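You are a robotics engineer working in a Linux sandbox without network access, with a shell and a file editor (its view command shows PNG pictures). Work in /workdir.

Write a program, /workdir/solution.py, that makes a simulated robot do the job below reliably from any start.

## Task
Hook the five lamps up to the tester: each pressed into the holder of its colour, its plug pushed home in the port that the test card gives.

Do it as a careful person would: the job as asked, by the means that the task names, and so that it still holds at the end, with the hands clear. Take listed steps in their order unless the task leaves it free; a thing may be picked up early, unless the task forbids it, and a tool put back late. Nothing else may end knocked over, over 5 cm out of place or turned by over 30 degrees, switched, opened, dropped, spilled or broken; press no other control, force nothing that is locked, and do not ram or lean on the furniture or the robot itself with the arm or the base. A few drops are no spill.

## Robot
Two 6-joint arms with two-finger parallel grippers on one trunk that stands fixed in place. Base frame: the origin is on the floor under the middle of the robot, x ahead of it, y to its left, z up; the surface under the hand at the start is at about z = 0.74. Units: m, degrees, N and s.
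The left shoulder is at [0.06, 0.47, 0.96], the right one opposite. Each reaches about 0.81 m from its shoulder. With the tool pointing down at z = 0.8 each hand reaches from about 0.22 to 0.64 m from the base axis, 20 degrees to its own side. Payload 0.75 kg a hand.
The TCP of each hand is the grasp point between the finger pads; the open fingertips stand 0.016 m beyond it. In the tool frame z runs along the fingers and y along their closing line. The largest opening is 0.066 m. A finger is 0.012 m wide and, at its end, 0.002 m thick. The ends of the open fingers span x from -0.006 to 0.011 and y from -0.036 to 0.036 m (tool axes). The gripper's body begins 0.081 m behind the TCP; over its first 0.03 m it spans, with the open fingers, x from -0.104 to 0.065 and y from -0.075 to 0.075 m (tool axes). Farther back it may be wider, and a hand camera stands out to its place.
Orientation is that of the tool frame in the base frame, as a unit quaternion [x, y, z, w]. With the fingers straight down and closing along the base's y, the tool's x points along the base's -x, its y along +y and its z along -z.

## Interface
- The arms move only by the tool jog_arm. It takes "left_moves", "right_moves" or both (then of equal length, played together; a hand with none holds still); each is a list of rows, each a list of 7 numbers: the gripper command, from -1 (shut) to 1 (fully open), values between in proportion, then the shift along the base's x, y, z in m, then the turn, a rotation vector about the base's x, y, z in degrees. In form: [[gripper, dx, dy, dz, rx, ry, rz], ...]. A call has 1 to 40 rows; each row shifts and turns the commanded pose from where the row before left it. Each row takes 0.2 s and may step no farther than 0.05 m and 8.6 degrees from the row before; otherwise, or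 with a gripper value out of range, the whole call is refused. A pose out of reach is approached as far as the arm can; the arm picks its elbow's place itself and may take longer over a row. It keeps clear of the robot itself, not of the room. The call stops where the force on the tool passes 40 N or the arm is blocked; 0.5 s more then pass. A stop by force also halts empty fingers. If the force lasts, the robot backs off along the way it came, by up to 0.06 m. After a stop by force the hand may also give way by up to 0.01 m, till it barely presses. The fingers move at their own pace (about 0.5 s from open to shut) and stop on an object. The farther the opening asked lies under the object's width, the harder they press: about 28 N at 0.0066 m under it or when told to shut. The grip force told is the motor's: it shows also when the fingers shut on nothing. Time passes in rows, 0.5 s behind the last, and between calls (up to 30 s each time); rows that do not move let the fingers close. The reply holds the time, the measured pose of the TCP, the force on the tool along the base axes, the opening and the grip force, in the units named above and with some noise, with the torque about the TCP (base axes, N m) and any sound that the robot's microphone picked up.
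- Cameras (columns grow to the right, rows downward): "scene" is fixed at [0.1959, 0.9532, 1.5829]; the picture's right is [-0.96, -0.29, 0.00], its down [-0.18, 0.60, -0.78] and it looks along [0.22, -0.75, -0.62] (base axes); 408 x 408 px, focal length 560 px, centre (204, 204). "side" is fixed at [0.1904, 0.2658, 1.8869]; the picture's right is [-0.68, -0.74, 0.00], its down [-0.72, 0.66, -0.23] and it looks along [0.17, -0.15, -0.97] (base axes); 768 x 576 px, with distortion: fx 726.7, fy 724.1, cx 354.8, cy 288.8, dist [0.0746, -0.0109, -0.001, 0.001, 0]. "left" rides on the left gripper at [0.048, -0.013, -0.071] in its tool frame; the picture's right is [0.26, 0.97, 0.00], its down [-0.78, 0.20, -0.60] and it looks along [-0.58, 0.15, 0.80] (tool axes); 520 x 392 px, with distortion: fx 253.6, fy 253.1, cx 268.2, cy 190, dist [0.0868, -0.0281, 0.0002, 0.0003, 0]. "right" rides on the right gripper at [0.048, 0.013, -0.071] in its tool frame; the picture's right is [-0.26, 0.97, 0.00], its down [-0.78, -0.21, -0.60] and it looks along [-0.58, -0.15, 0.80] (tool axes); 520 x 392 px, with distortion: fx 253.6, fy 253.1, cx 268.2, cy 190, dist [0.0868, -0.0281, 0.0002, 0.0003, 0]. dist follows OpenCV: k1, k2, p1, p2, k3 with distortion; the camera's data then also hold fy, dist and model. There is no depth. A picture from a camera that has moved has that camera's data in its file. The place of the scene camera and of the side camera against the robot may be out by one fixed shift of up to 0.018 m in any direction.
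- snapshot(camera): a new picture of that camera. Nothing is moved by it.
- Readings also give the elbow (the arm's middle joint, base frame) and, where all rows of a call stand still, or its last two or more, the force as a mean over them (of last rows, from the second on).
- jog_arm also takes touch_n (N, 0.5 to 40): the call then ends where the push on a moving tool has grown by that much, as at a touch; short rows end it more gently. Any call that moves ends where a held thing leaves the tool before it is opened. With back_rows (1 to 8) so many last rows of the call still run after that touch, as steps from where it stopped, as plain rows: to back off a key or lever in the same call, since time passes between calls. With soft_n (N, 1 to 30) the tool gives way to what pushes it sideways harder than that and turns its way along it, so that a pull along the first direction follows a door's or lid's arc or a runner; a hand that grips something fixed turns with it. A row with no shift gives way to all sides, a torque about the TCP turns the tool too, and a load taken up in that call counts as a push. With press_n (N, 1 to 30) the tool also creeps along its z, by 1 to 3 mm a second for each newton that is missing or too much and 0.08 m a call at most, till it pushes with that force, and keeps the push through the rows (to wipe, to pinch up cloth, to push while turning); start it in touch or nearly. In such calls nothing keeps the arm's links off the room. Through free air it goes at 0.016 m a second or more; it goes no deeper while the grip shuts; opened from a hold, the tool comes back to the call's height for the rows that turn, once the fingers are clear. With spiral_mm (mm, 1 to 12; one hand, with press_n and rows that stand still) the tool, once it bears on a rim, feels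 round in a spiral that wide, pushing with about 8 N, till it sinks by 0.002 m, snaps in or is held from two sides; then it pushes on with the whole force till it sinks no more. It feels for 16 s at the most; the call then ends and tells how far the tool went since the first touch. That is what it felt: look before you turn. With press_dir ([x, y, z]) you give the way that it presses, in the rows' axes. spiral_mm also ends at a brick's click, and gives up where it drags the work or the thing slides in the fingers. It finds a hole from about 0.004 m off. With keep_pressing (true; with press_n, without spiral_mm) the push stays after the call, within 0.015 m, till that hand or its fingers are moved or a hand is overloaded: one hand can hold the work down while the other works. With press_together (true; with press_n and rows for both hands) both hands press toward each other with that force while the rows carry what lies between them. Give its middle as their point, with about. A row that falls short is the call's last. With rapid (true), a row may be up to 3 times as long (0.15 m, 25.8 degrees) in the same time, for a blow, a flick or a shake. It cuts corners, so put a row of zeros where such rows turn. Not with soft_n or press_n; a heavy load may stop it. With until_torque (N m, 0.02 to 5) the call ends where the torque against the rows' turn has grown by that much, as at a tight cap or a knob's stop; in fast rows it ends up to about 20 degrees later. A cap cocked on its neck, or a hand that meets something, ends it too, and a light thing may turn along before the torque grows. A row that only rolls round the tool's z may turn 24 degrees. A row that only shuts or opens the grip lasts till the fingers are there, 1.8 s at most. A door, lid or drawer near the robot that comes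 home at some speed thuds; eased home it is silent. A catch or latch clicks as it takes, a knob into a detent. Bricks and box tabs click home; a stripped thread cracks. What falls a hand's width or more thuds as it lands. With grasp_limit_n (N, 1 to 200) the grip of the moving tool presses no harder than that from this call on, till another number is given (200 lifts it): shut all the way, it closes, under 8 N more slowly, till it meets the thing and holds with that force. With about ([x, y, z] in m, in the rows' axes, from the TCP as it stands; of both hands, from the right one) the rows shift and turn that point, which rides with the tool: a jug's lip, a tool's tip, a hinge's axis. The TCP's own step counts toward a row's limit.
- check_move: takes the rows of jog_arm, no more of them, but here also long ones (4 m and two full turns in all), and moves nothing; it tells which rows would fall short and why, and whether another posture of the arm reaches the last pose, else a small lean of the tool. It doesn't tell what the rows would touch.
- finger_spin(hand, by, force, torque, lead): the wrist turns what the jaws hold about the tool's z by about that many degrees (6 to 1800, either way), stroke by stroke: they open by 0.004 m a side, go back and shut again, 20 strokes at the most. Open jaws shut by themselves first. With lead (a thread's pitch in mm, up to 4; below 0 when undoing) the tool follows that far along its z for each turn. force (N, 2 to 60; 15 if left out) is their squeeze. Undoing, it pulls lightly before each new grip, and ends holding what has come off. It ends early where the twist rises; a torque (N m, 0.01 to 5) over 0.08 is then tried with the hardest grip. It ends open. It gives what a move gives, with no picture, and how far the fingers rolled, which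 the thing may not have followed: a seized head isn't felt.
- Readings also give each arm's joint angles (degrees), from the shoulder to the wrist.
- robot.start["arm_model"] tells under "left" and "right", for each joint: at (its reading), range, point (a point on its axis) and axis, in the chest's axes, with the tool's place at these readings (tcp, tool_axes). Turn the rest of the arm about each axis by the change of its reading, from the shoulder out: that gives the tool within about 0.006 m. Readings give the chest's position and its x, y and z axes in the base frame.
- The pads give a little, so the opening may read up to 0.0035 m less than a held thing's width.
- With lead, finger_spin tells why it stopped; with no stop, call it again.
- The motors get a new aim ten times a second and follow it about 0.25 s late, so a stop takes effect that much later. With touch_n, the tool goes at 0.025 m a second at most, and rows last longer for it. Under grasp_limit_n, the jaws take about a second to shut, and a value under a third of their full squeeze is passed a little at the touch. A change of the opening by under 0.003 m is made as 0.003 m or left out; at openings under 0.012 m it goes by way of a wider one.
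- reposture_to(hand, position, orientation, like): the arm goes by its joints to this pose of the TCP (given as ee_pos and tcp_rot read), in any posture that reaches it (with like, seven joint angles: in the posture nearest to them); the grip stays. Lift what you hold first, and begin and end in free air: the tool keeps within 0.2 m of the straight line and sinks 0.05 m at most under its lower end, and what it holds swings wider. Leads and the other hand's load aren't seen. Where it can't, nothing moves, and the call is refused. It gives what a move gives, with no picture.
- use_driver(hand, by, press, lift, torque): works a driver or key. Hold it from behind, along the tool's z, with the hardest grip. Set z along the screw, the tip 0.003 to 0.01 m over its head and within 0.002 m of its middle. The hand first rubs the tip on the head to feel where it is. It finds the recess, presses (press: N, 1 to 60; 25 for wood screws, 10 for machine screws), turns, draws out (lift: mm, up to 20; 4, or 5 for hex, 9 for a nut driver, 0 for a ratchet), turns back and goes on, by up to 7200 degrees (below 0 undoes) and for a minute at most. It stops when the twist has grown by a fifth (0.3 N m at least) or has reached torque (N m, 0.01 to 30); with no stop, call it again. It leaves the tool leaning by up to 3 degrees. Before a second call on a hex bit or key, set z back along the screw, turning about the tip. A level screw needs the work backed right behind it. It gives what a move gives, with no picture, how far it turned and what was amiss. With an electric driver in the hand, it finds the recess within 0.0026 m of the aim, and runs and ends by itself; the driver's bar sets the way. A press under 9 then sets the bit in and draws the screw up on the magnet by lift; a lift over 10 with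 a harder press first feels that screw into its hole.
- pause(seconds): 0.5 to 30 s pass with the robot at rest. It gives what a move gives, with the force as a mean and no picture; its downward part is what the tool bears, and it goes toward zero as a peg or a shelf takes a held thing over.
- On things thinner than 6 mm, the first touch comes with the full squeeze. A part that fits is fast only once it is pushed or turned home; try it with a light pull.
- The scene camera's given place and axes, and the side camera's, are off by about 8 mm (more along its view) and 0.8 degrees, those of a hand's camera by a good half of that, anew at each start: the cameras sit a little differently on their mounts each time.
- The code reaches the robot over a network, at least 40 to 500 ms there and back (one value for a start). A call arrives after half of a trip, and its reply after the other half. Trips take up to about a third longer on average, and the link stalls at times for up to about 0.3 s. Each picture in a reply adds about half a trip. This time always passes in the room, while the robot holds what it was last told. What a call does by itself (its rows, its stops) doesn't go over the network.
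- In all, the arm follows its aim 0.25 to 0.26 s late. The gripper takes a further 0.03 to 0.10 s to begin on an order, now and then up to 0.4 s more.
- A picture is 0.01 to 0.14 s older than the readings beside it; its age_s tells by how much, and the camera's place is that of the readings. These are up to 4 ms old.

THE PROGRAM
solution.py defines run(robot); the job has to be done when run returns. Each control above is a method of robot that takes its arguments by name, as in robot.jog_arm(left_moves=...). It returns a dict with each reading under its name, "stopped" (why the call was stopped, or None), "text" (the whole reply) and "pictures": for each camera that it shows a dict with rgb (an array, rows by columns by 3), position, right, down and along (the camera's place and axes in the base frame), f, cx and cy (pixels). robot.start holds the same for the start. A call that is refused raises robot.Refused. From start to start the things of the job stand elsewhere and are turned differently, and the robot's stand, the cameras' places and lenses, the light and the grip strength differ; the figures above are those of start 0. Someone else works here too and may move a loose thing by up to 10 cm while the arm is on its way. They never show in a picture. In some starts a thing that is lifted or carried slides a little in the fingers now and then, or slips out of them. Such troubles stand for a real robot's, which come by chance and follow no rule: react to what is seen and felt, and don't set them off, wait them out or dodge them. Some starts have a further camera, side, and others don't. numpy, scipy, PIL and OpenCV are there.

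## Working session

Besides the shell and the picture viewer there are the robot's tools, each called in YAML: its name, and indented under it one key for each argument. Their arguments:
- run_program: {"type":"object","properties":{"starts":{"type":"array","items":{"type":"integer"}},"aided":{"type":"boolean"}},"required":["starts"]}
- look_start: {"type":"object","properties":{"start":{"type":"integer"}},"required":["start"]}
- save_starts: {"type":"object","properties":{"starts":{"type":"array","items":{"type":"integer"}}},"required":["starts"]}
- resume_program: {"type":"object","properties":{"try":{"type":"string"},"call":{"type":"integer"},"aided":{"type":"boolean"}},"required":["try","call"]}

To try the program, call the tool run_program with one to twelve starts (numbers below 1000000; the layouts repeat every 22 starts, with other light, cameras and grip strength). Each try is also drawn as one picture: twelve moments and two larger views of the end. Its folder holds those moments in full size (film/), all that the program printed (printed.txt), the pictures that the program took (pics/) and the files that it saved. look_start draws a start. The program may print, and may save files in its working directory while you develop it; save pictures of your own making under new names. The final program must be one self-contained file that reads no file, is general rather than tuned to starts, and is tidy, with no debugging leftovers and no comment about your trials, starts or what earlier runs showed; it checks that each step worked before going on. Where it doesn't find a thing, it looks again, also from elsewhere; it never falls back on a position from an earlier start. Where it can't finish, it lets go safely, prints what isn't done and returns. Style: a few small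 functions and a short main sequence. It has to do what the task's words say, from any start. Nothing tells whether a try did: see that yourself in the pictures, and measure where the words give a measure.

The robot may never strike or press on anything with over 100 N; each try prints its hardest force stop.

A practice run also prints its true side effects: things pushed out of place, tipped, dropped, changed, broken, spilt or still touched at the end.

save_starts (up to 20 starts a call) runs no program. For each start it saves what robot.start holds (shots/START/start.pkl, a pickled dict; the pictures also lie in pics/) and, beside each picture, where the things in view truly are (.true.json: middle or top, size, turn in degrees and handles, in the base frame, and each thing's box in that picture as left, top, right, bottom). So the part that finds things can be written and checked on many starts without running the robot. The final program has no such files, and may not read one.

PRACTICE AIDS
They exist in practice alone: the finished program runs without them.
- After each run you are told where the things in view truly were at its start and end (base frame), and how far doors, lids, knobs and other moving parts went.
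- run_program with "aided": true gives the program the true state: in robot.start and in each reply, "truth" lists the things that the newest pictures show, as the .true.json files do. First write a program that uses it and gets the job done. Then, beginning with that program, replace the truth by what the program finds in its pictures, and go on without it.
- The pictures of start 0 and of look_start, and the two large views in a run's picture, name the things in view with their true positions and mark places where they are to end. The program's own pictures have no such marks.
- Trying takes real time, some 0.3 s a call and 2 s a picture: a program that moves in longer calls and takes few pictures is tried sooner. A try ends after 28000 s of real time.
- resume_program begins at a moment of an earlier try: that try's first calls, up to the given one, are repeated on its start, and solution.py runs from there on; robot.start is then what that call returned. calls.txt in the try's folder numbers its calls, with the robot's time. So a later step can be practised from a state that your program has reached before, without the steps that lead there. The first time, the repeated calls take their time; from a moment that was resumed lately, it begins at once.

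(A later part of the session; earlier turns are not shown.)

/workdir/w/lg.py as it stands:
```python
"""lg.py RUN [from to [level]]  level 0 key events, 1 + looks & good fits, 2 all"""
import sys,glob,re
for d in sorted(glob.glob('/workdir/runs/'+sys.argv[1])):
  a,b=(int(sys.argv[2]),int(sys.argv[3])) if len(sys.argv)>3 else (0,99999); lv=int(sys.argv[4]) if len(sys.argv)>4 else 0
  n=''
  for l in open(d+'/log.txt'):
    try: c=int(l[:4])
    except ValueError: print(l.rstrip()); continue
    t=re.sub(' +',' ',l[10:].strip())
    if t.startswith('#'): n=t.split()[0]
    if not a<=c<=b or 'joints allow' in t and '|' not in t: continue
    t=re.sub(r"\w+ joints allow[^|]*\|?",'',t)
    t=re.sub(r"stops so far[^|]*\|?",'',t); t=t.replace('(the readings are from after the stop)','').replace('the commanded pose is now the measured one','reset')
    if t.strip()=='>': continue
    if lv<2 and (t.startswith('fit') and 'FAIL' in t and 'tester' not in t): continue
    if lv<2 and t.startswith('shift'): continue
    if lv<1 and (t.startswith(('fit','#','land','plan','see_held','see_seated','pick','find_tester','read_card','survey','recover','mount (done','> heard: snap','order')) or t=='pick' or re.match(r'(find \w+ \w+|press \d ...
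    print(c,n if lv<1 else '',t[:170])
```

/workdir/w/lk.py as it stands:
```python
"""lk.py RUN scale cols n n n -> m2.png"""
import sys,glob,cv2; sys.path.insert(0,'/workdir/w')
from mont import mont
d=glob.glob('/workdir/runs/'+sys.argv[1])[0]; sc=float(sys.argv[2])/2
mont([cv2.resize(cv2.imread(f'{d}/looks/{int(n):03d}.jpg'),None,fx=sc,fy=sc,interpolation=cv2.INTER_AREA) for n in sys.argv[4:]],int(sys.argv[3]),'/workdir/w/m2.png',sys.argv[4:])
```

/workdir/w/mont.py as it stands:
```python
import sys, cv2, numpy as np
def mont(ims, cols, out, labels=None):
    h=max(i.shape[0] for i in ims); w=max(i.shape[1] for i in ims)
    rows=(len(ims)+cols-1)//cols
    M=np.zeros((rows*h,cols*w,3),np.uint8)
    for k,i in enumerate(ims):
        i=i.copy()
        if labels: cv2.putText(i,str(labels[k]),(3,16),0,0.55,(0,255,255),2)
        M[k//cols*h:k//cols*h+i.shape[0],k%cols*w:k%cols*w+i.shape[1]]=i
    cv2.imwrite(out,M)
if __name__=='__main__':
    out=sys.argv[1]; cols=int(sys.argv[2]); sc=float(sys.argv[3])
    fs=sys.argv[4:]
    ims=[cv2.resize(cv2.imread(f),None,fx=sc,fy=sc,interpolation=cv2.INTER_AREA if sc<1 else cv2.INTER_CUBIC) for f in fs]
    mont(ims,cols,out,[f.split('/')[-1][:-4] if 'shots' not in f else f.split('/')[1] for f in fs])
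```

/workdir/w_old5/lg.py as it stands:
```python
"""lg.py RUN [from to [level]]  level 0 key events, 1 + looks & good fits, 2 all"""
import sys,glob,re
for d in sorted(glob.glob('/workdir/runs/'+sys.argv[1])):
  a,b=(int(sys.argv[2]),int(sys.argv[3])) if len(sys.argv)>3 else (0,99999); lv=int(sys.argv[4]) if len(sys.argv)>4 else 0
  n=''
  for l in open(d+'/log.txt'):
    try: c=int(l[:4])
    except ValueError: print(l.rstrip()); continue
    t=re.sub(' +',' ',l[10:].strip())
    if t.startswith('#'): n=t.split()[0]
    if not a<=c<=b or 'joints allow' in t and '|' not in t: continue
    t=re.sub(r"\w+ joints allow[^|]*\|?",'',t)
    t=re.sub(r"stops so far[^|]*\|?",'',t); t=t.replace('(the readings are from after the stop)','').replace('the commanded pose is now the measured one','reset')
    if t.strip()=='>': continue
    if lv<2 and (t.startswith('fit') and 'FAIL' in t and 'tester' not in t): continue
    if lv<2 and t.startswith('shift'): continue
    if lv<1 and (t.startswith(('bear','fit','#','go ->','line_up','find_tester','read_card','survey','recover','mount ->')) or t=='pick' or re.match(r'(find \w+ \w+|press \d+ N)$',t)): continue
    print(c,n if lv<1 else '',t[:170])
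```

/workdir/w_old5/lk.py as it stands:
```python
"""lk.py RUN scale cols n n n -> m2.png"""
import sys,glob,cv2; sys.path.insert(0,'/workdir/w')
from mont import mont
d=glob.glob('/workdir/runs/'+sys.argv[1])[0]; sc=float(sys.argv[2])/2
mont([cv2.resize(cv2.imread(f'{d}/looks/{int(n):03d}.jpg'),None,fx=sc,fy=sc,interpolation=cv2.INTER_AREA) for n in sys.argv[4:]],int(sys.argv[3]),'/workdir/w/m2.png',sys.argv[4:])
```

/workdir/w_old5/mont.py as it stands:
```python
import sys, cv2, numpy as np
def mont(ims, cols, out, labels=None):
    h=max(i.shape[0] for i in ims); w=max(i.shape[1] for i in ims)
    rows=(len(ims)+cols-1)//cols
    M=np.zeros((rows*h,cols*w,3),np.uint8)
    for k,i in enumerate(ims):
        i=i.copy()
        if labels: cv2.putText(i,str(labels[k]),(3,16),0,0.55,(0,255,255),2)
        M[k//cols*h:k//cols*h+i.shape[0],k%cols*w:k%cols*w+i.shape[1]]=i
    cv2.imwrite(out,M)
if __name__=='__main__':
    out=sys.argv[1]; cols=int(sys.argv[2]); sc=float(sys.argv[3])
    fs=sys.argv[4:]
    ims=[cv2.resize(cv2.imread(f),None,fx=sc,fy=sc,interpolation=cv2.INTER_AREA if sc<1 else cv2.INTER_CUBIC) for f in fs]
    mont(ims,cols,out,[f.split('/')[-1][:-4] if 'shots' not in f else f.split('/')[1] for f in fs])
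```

```bash
cd /workdir/w; f() { python3 lg.py "$1" $2 $3 1 | grep -E "push|heard|stopped|brace|SETBACK|hold_down|find ->" | sed 's/the force on the tool passed its limit//; s/ hand): */)/' | cut -c1-175; echo; }; f '030_start3' 43 119 | head -14; f '030_start5' 245 316 | head -12; f '030_start1' 520 594;  f '030_start15' 560 701
```

```text
45  find -> (269,-151,737 h137 e4) true [0.274, -0.165, 0.746] tilt 90
65  hold_down left y 48
71  brace [ -0. -0. -16.] F [-11.2 6.7 22.5] at [19. 84. 0.] [ 32. 50. 77. 82. 24. -22.]
78  > stopped in row 2 (right)the arm was blocked; reset
79  brace [0. 0. 0.] F [-0.1 0.3 -6.2] at [46. 79. 65.] [ 32. 47. 72. 76. 24. -12.]
80  push FAIL 22.0N (-1.5 0.2 1.3) (4.6 0.7 1.0) 5 6 7 7 8 (9.2 0.3 0.6) q56,61 slip 0,-0 F [-23. -24. 6. -8. 6. 22.]
82  > stopped in row 4 (right)at 40 N ; reset
82  PRINT the right arm was stopped; trying again
84  > stopped in row 5 (right)the held thing left the tool; reset
84  !! SETBACK the right arm was stopped
89  find -> (461,31,766 h-13 e4) true [0.443, 0.049, 0.767] tilt 88 rel [-71. 49. -1.]
91  !! SETBACK the blue plug is not where it was
95  find -> (461,31,766 h-14 e5) true [0.443, 0.049, 0.767] tilt 88 rel [-71. 49. -1.]
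97  !! SETBACK the blue plug is not where it was
247  find -> (251,81,738 h-164 e1) true [0.244, 0.084, 0.746] tilt 90
268  push FAIL 4.5N (-1.3 -0.6 1.0) (2.2 -2.4 -0.9) q49,71 slip 5,-5 F [-11. 9. 3. -6. 2. -6.]
281  hold_down right y -48
286  brace [ -0. -0. -16.] F [ 2.8 2.2 26.3] at [ 32. -83. 9.] [41. 40. 80. 9. 48. 48.]
292  > stopped in row 2 (left)the held thing left the tool; reset
293  brace [0. 0. 0.] F [-0.8 -0.6 -6.6] at [ 44. -68. 59.] [41. 36. 77. 9. 51. 49.]
294  push FAIL 19.5N (-2.0 -0.7 1.1) (5.2 -1.0 -0.4) 7 7 8 8 (9.3 -1.8 3.3) q46,77 slip 5,-4 F [-28. 20. 6. 2. -0. 26.]
297  !! SETBACK the green plug does not show in the fingers
302  find -> (372,-51,756 h-10 e9) true [0.348, -0.057, 0.766] tilt 89 rel [-74. -47. -2.]
304  !! SETBACK the green plug is not where it was
306  find -> (371,-52,757 h-10 e5) true [0.348, -0.057, 0.766] tilt 89 rel [-74. -47. -2.]
308  !! SETBACK the green plug is not where it was
526  > stopped in row 11 (left)at 42 N ; reset
526  brace [ -0. -0. -16.] F [-0.9 1.7 1.5] at [-42. 69. 26.] [ 43. 43. 89. 101. 24. -41.]
526  !! SETBACK the left arm was stopped
538  brace [0. 0. 0.] F [ 6.6 -6.6 -6.9] at [-41. 71. 42.] [ 43. 41. 90. 94. 23. -33.]
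539  push FAIL 29.5N (-2.8 0.2 0.2) (5.1 0.6 -0.0) 6 6 6 6 6 7 7 9 13 (23.1 -2.0 4.4) q38,91 slip -1,0 F [-25. -11. -6. 4. -3. 2.]
553  hold_down left y 0
561  > stopped in row 12 (left)at 40 N ; reset
561  brace [ -0. -0. -16.] F [ 2.4 -2.2 1.6] at [-42. 67. 26.] [ 42. 45. 86. 98. 23. -38.]
561  !! SETBACK the left arm was stopped
573  brace [0. 0. 0.] F [ 5.2 -5.7 -7.5] at [-43. 70. 40.] [ 42. 42. 86. 91. 23. -30.]
574  push FAIL 29.5N (-2.1 0.9 0.8) (4.6 1.5 -0.6) 5 6 6 6 6 6 6 8 12 (18.8 0.7 2.7) q38,92 slip -2,6 F [-25. -9. -6. 2. -3. 1.]
586  hold_down left y 0
594  > stopped in row 11 (left)at 41 N ; reset
594  brace [ -0. -0. -16.] F [-2.3 1.8 1.3] at [-44. 67. 26.] [ 42. 46. 84. 94. 24. -34.]
594  !! SETBACK the left arm was stopped

560  hold_down right y -48
565  brace [ -0. -0. -16.] F [-3.8 -2.5 21.9] at [ 21. -121. -2.] [32. 47. 72. 30. 36. 27.]
573  > stopped in row 2 (left)at 40 N ; reset
574  brace [0. 0. 0.] F [-0.4 -1.6 -6. ] at [ 46. -111. 57.] [32. 44. 67. 29. 39. 30.]
576  push FAIL 24.5N (-1.9 0.2 1.4) (5.8 -0.4 0.5) 6 6 7 7 7 7 (7.8 -1.6 1.7) q51,69 slip -0,-3 F [-27. 15. 3. -5. -2. 21.]
590  hold_down right y -48
595  brace [ -0. -0. -16.] F [-0.5 -1.5 22.8] at [ 20. -123. -2.] [31. 46. 74. 31. 35. 26.]
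599  > heard: snap
601  brace [0. 0. 0.] F [-0.9 -0.7 -5.4] at [ 24. -122. 16.] [31. 45. 72. 29. 38. 29.]
602  push SNAP 14.5N (-2.1 0.1 0.3) (5.0 -0.3 0.0) 6 7 9 (11.1 -0.6 -0.1) q52,68 slip -1,4 F [-22. 18. 1. -6. -5. 24.]
632  > heard: snap
633  push SNAP 9.5N (-0.4 0.0 -1.7) (12.3 0.6 -3.3) 13 (13.8 1.5 -3.0) q48,64 slip 2,0 F [-16. 5. 4. -5. -3. -4.]
637  find -> (297,-155,741 h139 e1) true [0.285, -0.18, 0.746] tilt 90
655  hold_down left y 48
662  brace [ -0. -0. -16.] F [-11.5 10.9 30. ] at [28. 58. 12.] [ 36. 50. 62. 14. 47. -34.]
669  > stopped in row 2 (right)at 40 N ; reset
670  brace [0. 0. 0.] F [-1.3 0.7 -6.4] at [44. 46. 72.] [ 36. 48. 56. 14. 51. -32.]
672  push FAIL 22.0N (-1.4 -0.5 0.9) (5.9 0.4 0.1) 6 6 6 6 6 (6.9 1.2 2.4) q55,58 slip 2,-1 F [-27. -13. 2. -12. 10. 28.]
685  hold_down left y 48
691  brace [ -0. -0. -16.] F [-11.9 9.8 28.7] at [29. 59. 11.] [ 36. 50. 63. 14. 46. -114.]
700  brace [0. 0. 0.] F [ 0.3 0.4 -6. ] at [27. 59. 19.] [ 36. 50. 61. 13. 50. -112.]
```

```bash
cd /workdir/w; python3 lg.py '030_start19' 150 200 1 | grep -E "fit (tester|white)|push|look" | grep -v FAIL$ | cut -c1-120 | sed 's/ look right//' | head -22; python3 lk.py '030_start19' 1.25 2 34 35 | head
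```

```text
152  #32 [299. -34. 841.] [ 73. 36. 86. -34. 61. 101.]
152  fit tester 0.91 (506,-41,798 h-11 e1) d[1.8 -7.2 11.8 -2.5 -2.6 0.3]
152  fit white plug 0.88 (355,-47,745 h-18 e2) d[-2.6 3.1 -1.2 -0.3 -1.7 6.1]
152  fit white plug 0.51 (375,-1,745 h-75 e7) d[-2.8 9.7 -0.7 0.2 -6.9 9.0]
152  fit white plug 0.48 (424,-1,744 h-3 e-3) d[-1.1 -0.5 -1.8 -3.5 3.2 -3.1]
155  #33 [323. -33. 793.] [ 69. 43. 81. -32. 58. 105.]
155  fit white plug 0.85 (353,-47,746 h-18 e2) d[-1.7 0.0 1.2 -1.3 0.2 -0.2]
161  #34 [ 427. -112. 913.] [ 53. 27. 84. -26. 60. 76.]
161  fit tester 0.82 (505,-43,795 h-11 e0) d[-1.0 -2.8 -3.0 -0.2 0.9 -0.2]
161  fit white plug 0.84 (443,-115,898 h-12 e0) d[-1.9 -0.0 1.5 0.3 0.2 -0.2]
165  #35 [ 391. -118. 800.] [ 56. 35. 95. -33. 47. 89.]
165  fit tester 0.69 (507,-41,793 h-12 e1) d[1.6 2.7 -2.1 -1.1 -0.5 -1.0]
165  fit white plug 0.87 (407,-122,785 h-11 e-0) d[0.2 -0.1 -0.1 0.1 -0.2 -0.2]
167  #36 [ 401. -117. 799.] [ 55. 36. 93. -33. 47. 87.]
167  fit tester 0.64 (507,-41,793 h-12 e1) d[-0.1 -0.0 -0.2 -0.1 0.1 -0.1]
167  fit white plug 0.87 (416,-120,784 h-11 e-1) d[-0.7 0.2 0.4 0.5 0.3 0.1]
172  push FAIL 4.5N (-1.6 -0.4 0.8) (3.4 -0.4 0.5) q38,93 slip -2,0 F [-12. -12. 6. -2. 1. -3.]
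175  #37 [ 418. -113. 908.] [ 54. 28. 83. -28. 64. 77.]
175  fit tester 0.78 (505,-43,795 h-11 e0) d[-1.2 -2.9 2.5 1.2 0.3 1.0]
175  fit white plug 0.84 (434,-117,893 h-12 e0) d[0.2 0.1 -0.2 0.3 -0.0 0.1]
179  #38 [ 391. -118. 800.] [ 57. 35. 96. -35. 47. 91.]
179  fit tester 0.70 (506,-40,794 h-12 e1) d[0.5 2.7 -1.5 -0.7 -0.4 -0.5]
```

View /workdir/w/m2.png

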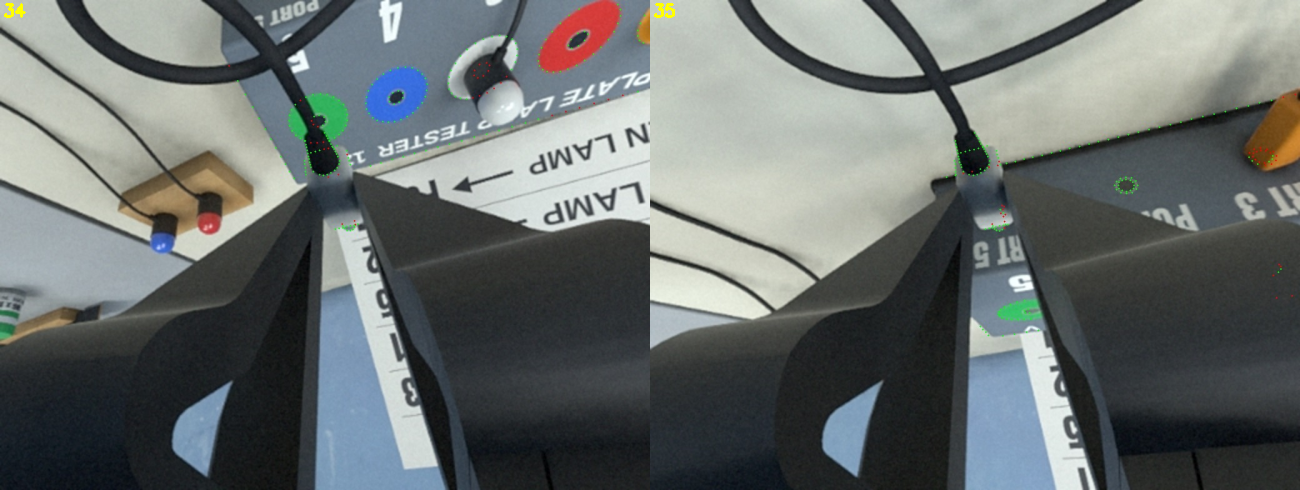

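```bash
cd /workdir; ls w | head -100; wc -l w/p*.py; cat w/dev.py
```

```text
__pycache__
build.py
cands.pkl
cands2.pkl
core.py
core_old.py
dev.py
dev_old.py
fit0.py
fits.pkl
gt.pkl
kin.py
lg.py
lk.py
log.txt
ls.py
lz.py
m1.png
m19.png
m2.png
m3.png
m41.png
mont.py
mounts.pkl
off.py
old.py
p1_see.py
p2_card.py
p3_arm.py
p4_job.py
shape.py
t10.py
t11.py
t12.py
t13.py
t14.py
t15.py
t16.py
t17.py
t18.py
t19.py
t2.py
t20.py
t21.py
t22.py
t23.py
t24.py
t25.py
t26.py
t27.py
t28.py
t29.py
t3.py
t30.py
t31.py
t32.py
t33.py
t34.py
t35.py
t36.py
t37.py
t38.py
t39.py
t4.py
t40.py
t41.py
t42.py
t43.py
t44.py
t5.py
t6.py
t7.py
t8.py
t9.py
tr.py
v.py
vv.py
  421 w/p1_see.py
   73 w/p2_card.py
  157 w/p3_arm.py
  509 w/p4_job.py
 1160 total
"""dev harness: logs steps, saves looks with overlays and resumable states"""
import sys, os, pickle, time, traceback, builtins
sys.path.insert(0,'/workdir/w')
import core
from core import *
np.set_printoptions(precision=3,suppress=True,linewidth=200)
class Abort(BaseException): pass
MAXSET,MAXCALLS=4,700
class S: sets=0; calls=0; t=0.0; depth=0; n=0; truth={}; view=None; LOG=None; last=None
def say(*a):
    if S.LOG is None: S.LOG=open('log.txt','w')
    print(f'{S.calls:4d} {S.t:5.0f} '+' '*S.depth+' '.join(map(str,a)),file=S.LOG,flush=True)
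def mm(g): return '['+' '.join(f'{v:.1f}' for v in np.r_[g[:3]*1000,np.degrees(g[3:])])+']'
def ps(M): return 'None' if M is None else f'({M[0,3]*1000:.0f},{M[1,3]*1000:.0f},{M[2,3]*1000:.0f} h{heading(M[:3,0]):.0f} e{np.degrees(np.arcsin(np.clip(M[2,0],-1,1))):.0f})'
def draw(view,model,M,im,z=1,bad=False):
    E,uv,n,seen=outline(view,model,M); off,st=nearest_edges(view,uv,n,E[:,9:],2)
    for p,s,o,t in zip(uv,seen,off,st):
        if s: cv2.circle(im,tuple(np.clip((p+.5)*z-.5,-99,9999).round().astype(int).tolist()),1,(255,0,255) if bad else (0,255,0) if abs(o)<1.2 and t>5 else (0,0,255),-1)
class Spy:
    def __init__(s,r): s.r=r; s.start=r.start; s.Refused=r.Refused
    def __getattr__(s,k):
        f=getattr(s.r,k)
        def g(**kw):
            if S.sets>MAXSET or S.calls>MAXCALLS: raise Abort
            r=f(**kw); S.calls+=1; S.t=r.get('time',S.t); S.last=r
            if k=='snapshot': S.truth={t['name']:t for t in r.get('truth',[])}; S.pic=r['pictures'][kw['camera']]
            extra=[l for l in r['text'].split('\n') if not l.startswith(('left_','right_','chest','time','left j','right j','stops so far'))] if k!='snapshot' else []
            if extra: say('   >',' | '.join(extra)[:260])
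            return r
        return g
def wrap(cls,name,pre=None,post=None):
    f=getattr(cls,name)
    def g(self,*a,**k):
        if pre: say(name,pre(self,*a,**k))
        S.depth+=1
        try: r=f(self,*a,**k)
        except Setback as e:
            if not hasattr(e,'told'): say('!! SETBACK',e); e.told=1; S.sets+=1
            raise
        finally: S.depth-=1
        if post:
            t=post(self,r,*a,**k)
            if t: say(name,'->',t)
        return r
    setattr(cls,name,g)
def flush():
    if S.view is not None: cv2.imwrite(f'looks/{S.n:03d}.jpg',S.view.im,[1,92])
def install():
    os.makedirs('looks',exist_ok=True); core.print=lambda *a:say('PRINT',*a)
    look=Arm.look
    def look2(self):
        flush(); S.n+=1; S.view=None; v=look(self); S.view=v
        v.im=cv2.resize((255*(np.clip(S.pic['rgb']/255.*v.rgb.mean()/S.pic['rgb'].mean(),0,1))**.8).astype(np.uint8)[...,::-1],None,fx=2,fy=2,interpolation=cv2.INTER_CUBIC)
        pickle.dump(dict(pic=S.pic,camera=v.camera,tool=self.pose,opening=self.opening,truth=S.truth,side=self.side),open(f'looks/{S.n:03d}.pkl','wb'))
        say(f'#{S.n} look',self.side,(self.pose[:3,3]*1000).round(),np.degrees(self.joints).round()); return v
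    Arm.look=look2
    fit0=core.fit
    def fit2(view,model,guess,sigma,least=0.5):
        M,share=fit0(view,model,guess,sigma,least)
        nm=getattr(getattr(model,'__self__',None),'name',model.__qualname__.split('_')[0])
        say('  fit',nm,f'{share:.2f}',ps(guess) if M is None else ps(M)+' d'+mm(gap(np.eye(4),inv(guess)@M)),'FAIL' if M is None else '')
        if hasattr(view,'im'): draw(view,model,guess if M is None else M,view.im,2,M is None)
        S.fits=getattr(S,'fits',[]); S.fits.append((S.n,nm,guess,sigma,M,share))
        return M,share
    core.fit=fit2
    mv=lambda m:f'{m.arm.side} cost {m.cost:.2f} angle {m.angle} rolls {np.degrees(np.arctan2(m.pick_roll[2,1],m.pick_roll[1,1])):.0f},{np.degrees(np.arctan2(m.put_roll[2,1],m.put_roll[1,1])):.0f} goal {ps(m.goal)}'
    def state(job,thing):
        if thing.done: return '(done) '+thing.name
        robots=[a.robot for a in job.arms]
        for a in job.arms: a.robot=None
        pickle.dump(job,open(f'state_{S.calls}.pkl','wb'))
        for a,r in zip(job.arms,robots): a.robot=r
        S.name=thing.name; return '=========== '+thing.name
    def tr(thing):
        t=S.truth.get(thing.colour+(' plate lamp' if isinstance(thing,Lamp) else ' lamp plug')); T=S.truth.get('lamp tester')
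        if not t: return ''
        s=f" true {t['centre']} tilt {t.get('tilt')}"
        if T: s+=f" rel {(place(inv(pose(T['centre'])@turn('Z',(T['yaw']+180)%180-90)),t['centre'])*1000).round()}"
        return s
    wrap(Job,'mount',state)
    wrap(Job,'find_tester',lambda j,*a:'',lambda j,r,*a:ps(j.tester)+str(j.colours))
    wrap(Job,'read_card',lambda j:'',lambda j,r:str({k:int(v) for k,v in r.items()}))
    wrap(Job,'survey',lambda j:'',lambda j,r:' '.join(t.name[0]+t.name[-4]+ps(t.pose) for t in j.things))
    wrap(Job,'order',None,lambda j,r,*a:str(r))
    wrap(Job,'find',lambda j,t:t.name,lambda j,r,t:(ps(t.pose) if r else 'NOT FOUND')+tr(t))
    wrap(Job,'plan',None,lambda j,r,*a:mv(r))
    wrap(Job,'approach',None,lambda j,r,*a:mv(r))
    def pk(j,r,t,m): S.held=m.arm.held; return f'opening {m.arm.opening} off {mm(gap(t.grip(m.angle,not upright(t.pose)),inv(m.arm.held)))}'
    wrap(Job,'pick',None,pk)
    wrap(Job,'see_held',None,lambda j,r,v,t,a:mm(gap(np.eye(4),inv(S.held)@a.held)))
    wrap(Job,'see_seated',None,lambda j,r,v,t:f'{t.name} {r and mm(gap(np.eye(4),inv(j.tester@t.seat)@t.pose))} {tr(t)}')
    wrap(Job,'check',lambda j:'',lambda j,r:str([t.name for t in j.things if not t.done]))
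    wrap(Job,'recover',lambda j,*a:''); wrap(Job,'set_down',lambda j,*a:'',lambda j,r,t,*a:ps(t.pose))
    wrap(Arm,'land',None,lambda a,r,M,ru,w: f'off {mm(gap(a.pose,M))}')
    k0,b0=Job.push,Arm.bear
    def push(job,t,m):
        a=m.arm; K=job.tester@m.goal; tr=[tip(t,a,K)*1000]; q=np.degrees(a.joints).round(); slip=gap(np.eye(4),inv(S.held)@a.held); F=[]; top=[0]
        def bear(b,*x):
            try: b0(b,*x)
            finally:
                if b is a: tr.append(tip(t,a,K)*1000); F.append(np.r_[a.force@K[:3,:3],job.other(a).force*0+S.last[job.other(a).side+'_ft_force']]); top[0]=max(top[0],norm(x[0]))
                else: say('brace',x[0],'F',b.force,'at',(place(inv(job.tester),b.pose[:3,3])*1000).round(),np.degrees(b.joints).round())
        Arm.bear=bear
        try: r=k0(job,t,m)
        finally: Arm.bear=b0
        S.pokes=getattr(S,'pokes',[]); S.pokes.append((S.calls,t.name,a.side,np.array(tr),r,a.snapped,q,np.array(F)))
        f=lambda t:'({:.1f} {:.1f} {:.1f})'.format(*t)
        say('push','SNAP' if a.snapped else 'in' if r else 'FAIL',f'{top[0]:.1f}N',f(tr[0]),f(tr[1]),' '.join(f'{t[0]:.0f}' for t in tr[2:-2]),f(tr[-2]) if len(tr)>3 else '',f'q{q[1]:.0f},{q[2]:.0f} slip {slip[0]*1000:.0f},{np.degrees(slip[4]):.0f}','F',F[-2].round() if len(F)>1 else '')
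        return r
    Job.push=push
    wrap(Job,'hold_down',lambda j,a,y:f'{a.side} y {y*1000:.0f}')
def main(robot,body=None):
    install(); t=time.process_time()
    try: (body or core.run)(Spy(robot))
    except Abort: say('ABORT')
    except Exception: say(traceback.format_exc()); print(traceback.format_exc()[-600:])
    flush(); pickle.dump(getattr(S,'fits',[]),open('fits.pkl','wb')); pickle.dump(getattr(S,'pokes',[]),open('pokes.pkl','wb')); say('cpu',round(time.process_time()-t))
def resume(robot,path):
    job=pickle.load(open('/workdir/runs/'+path,'rb')); r=robot.pause(seconds=0.5)
    for a in job.arms: a.robot=robot; a.note(r)
    return job
```

```bash
cd /workdir; cat w/p3_arm.py
```

```text
# ---------------------------------------------------------------- the arms

class Setback(Exception):
    """A step that did not go as planned."""


def split(step, stride=0.03):
    n = int(max(norm(step[:3]) / stride, np.degrees(norm(step[3:])) / 8.4)) + 1
    return [step / n] * n


class Arm:
    JOINTS = [0, 1, 3, 4, 5, 6]
    LOW, HIGH = np.array([[-170, -95, 20, -150, 12, -165], [170, 62, 168, 150, 120, 165]])
    PLAY = np.radians([0.9, 2.2, 1.1])                  # how far friction lets a big joint's aim go to and fro without moving it
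    GIVE = np.radians([0.5, 0.32, 0.38, 3, 0.65, 3])    # how far each joint gives for one N m

    def __init__(self, robot, side):
        self.robot, self.side = robot, side
        model, chest = robot.start['arm_model'][side], np.array(robot.start['chest position'])
        self.zero = np.radians(model['at'])[self.JOINTS]
        self.points, self.axes = np.array(model['point'])[self.JOINTS] + chest, unit(np.array(model['axis'])[self.JOINTS])
        self.tool = pose(model['tcp'] + chest, Rotation.from_matrix(np.transpose(model['tool_axes'])).as_matrix())
        self.shoulder = self.points[1]
        self.grip, self.held, self.snapped, self.push = 1.0, None, False, 0 * X
        self.note(robot.start)
        self.mount = inv(self.pose) @ camera_of(robot.start['pictures'][side])
        self.true_mount = None
        self.rest = pose([0.3, 1.1 * self.shoulder[1], 1.0]) @ leaning(0, 0)

    def note(self, reply):
        def get(name):
            return np.array(reply[f'{self.side}_{name}'])
        self.pose = pose(get('ee_pos'), Rotation.from_quat(get('tcp_rot')).as_matrix())
        self.joints, self.opening = np.radians(get('joint angles'))[self.JOINTS], float(get('opening'))
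        self.force = get('ft_force')
        self.snapped |= 'snap' in str(reply.get('heard'))

    def forward(self, q):
        """The tool's pose at these joint angles, and how it moves with each of them."""
        M, axes, points = np.eye(4), [], []
        for axis, point, R in zip(self.axes, self.points, Rotation.from_rotvec(self.axes * (q - self.zero)[:, None]).as_matrix()):
            axes.append(M[:3, :3] @ axis)
            points.append(place(M, point))
            M = M @ pose(point - R @ point, R)
        M = M @ self.tool
        return M, np.r_[np.cross(axes, M[:3, 3] - np.array(points)).T, np.transpose(axes)]

    def jacobian(self):
        return self.forward(self.joints)[1]

    def solve(self, tools):
        """The joint angles for each of some tool poses, with the elbow up and the wrist bent down."""
        elbow, wrist = self.points[2], self.points[4]
        a, b = norm(elbow - self.shoulder), norm(wrist - elbow)

        def angles(d):
            r = np.clip(norm(d, axis=1), abs(a - b) + 0.001, a + b - 1e-9)
            return np.c_[np.arctan2(d[:, 1], d[:, 0]) * np.sign(self.axes[0, 2]),
                         -np.arcsin(unit(d)[:, 2]) - np.arccos((a * a + r * r - b * b) / (2 * a * r)), -np.arccos((a * a + b * b - r * r) / (2 * a * b))]
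        turns = angles((tools @ inv(self.tool) @ np.r_[wrist, 1])[:, :3] - self.shoulder) - angles(wrist[None] - self.shoulder)
        R = Rotation.from_rotvec(turns[:, :1] * self.axes[0]) * Rotation.from_rotvec(turns[:, 1:] @ self.axes[1:3])
        straight, J = self.forward(np.r_[self.zero[:3], 0, 0, 0])
        F = np.c_[J[3:, 3:5], np.cross(J[3:, 3], J[3:, 4])]
        return np.c_[self.zero[:3] + turns, Rotation.from_matrix(F.T @ R.inv().as_matrix() @ tools[:, :3, :3] @ straight[:3, :3].T @ F).as_euler('XYX')]

    def strain(self, tools):
        """A cost for each tool pose that grows towards the joints' limits and the singular postures; 1 at the edge of what works."""
        q = np.degrees(self.solve(tools))
        return np.exp(np.minimum(-np.minimum(q - self.LOW, self.HIGH - q) / 10, 5)).sum(1)

    def jog(self, steps):
        """Moves the aim by these steps: shifts, or shifts and turns."""
        rows = [[self.grip, *map(float, np.r_[step[:3], np.degrees(step[3:]), np.zeros(6 - len(step))])] for step in steps]
        for first in range(0, len(rows), 40):
            reply = self.robot.jog_arm(**{self.side + '_moves': rows[first:first + 40]})
            self.note(reply)
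            if reply['stopped']:
                self.push = 0 * X
                raise Setback(f'the {self.side} arm was stopped')

    def go(self, target, within=0.01):
        for _ in range(3):
            step = gap(self.pose, target)
            if norm(step[:3]) > within or np.degrees(norm(step[3:])) > 4:
                self.jog(split(step))

    def run_up(self, way, straight):
        """Shifts that take up the play of each big joint in the sense in which it turns along the way, and then go straight along it."""
        turns = inv(self.jacobian())[:3, :3]
        rate = turns @ way
        sweep = np.linalg.solve(turns, np.sign(rate) * np.maximum(self.PLAY - straight * abs(rate), 0.004 * abs(rate)))
        return [share * sweep for share in (0.5, 0.3, 0.2)] + split(straight * way, 0.005)

    def step(self, step, run_up):
        """Makes a step by way of a run-up. After the same run-up the joints' friction leaves the tool the same way off its aim."""
        self.jog(split(step - np.r_[sum(run_up), np.zeros(len(step) - 3)]) + [0 * X] + run_up)

    def land(self, target, run_up, within):
        """Goes to a pose with some precision, or to just above what is in the way. Small turns are left out, because the arm makes them in jumps."""
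        for attempt in range(4):
            step, height = gap(self.pose, target), self.pose[2, 3]
            turned = np.degrees(norm(step[3:])) > 1.5
            if turned or norm(step[:3]) > within:
                self.step(step if turned else step[:3], run_up)
                if attempt and step[2] < -0.0015 and abs(self.pose[2, 3] - height) < 0.0004:
                    self.step((0.001 - 2 * step[2]) * Z, run_up)
                    break
        return apart(self.pose, target)

    def travel(self, target, within=0.015):
        """Goes to a pose above the things, turning as even joint motion would, which keeps the wrist from flipping."""
        up, over = (pose(max(CLEAR - M[2, 3], 0) * Z) @ M for M in (self.pose, target))
        start, end = self.solve(np.array([up, over]))
        way, swing = over[:3, 3] - up[:3, 3], np.degrees(abs(end - start))
        shares = np.linspace(0, 1, int(max(norm(way) / 0.03, swing.sum() / 14, swing.max() / 8)) + 2)[1:-1]
        path = [self.pose, up, *(pose(up[:3, 3] + t * way, self.forward(start + t * (end - start))[0][:3, :3]) for t in shares), over, target]
        self.jog([row for step in map(gap, path, path[1:]) if step.any() for row in split(step)])
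        self.go(target, within)

    def bear(self, push, shift=0 * X):
        """Pushes straight with this force, by aiming as far beyond the tool as the joints give under it."""
        tool, J = self.forward(self.joints)
        old, new = (gap(tool, self.forward(self.joints + self.GIVE * (force @ J[:3]))[0]) for force in (self.push, push))
        self.push = push
        self.jog(split(new - old + np.r_[shift, 0, 0, 0], 0.006))

    def boxes(self):
        """The room that the hand takes up, as boxes."""
        return [(self.pose @ pose([0, 0, -0.03]), [0.02, 0.035, 0.045]), (self.pose @ pose([-0.02, 0, -0.1]), [0.09, 0.078, 0.025]),
                (self.pose @ back(0.18), [0.045, 0.045, 0.07])]

    def set_opening(self, opening):
        grip = float(np.clip(opening / 0.033 - 1, -1, 1))
        if grip != self.grip:
            self.grip = grip
            self.jog([np.zeros(6)])

    def look(self):
        picture = self.robot.snapshot(camera=self.side)['pictures'][self.side]
        self.pose = camera_of(picture) @ inv(self.mount)
        if self.true_mount is None:
            self.calibrate(View(picture, camera_of(picture)))
        view = View(picture, self.pose @ (self.mount if self.true_mount is None else self.true_mount))
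        for side, hull in itertools.product((-1, 1), FINGER_HULLS):
            view.hide(place(self.pose, (hull + [0, self.opening / 2, 0]) * [1, side, 1]))
        view.expose()
        return view

    def calibrate(self, view):
        """Finds where the camera truly sits on the gripper, from where the fingers show."""
        pivot = pose(self.mount[:3, 3])
        fingers, _ = fit(view, finger_model(self.opening, pivot[:3, 3]), self.pose @ pivot, [5, 5, 5, 0.25, 0.25, 0.25], 0.7)
        if fingers is not None:
            self.true_mount = pivot @ inv(fingers) @ view.camera
```

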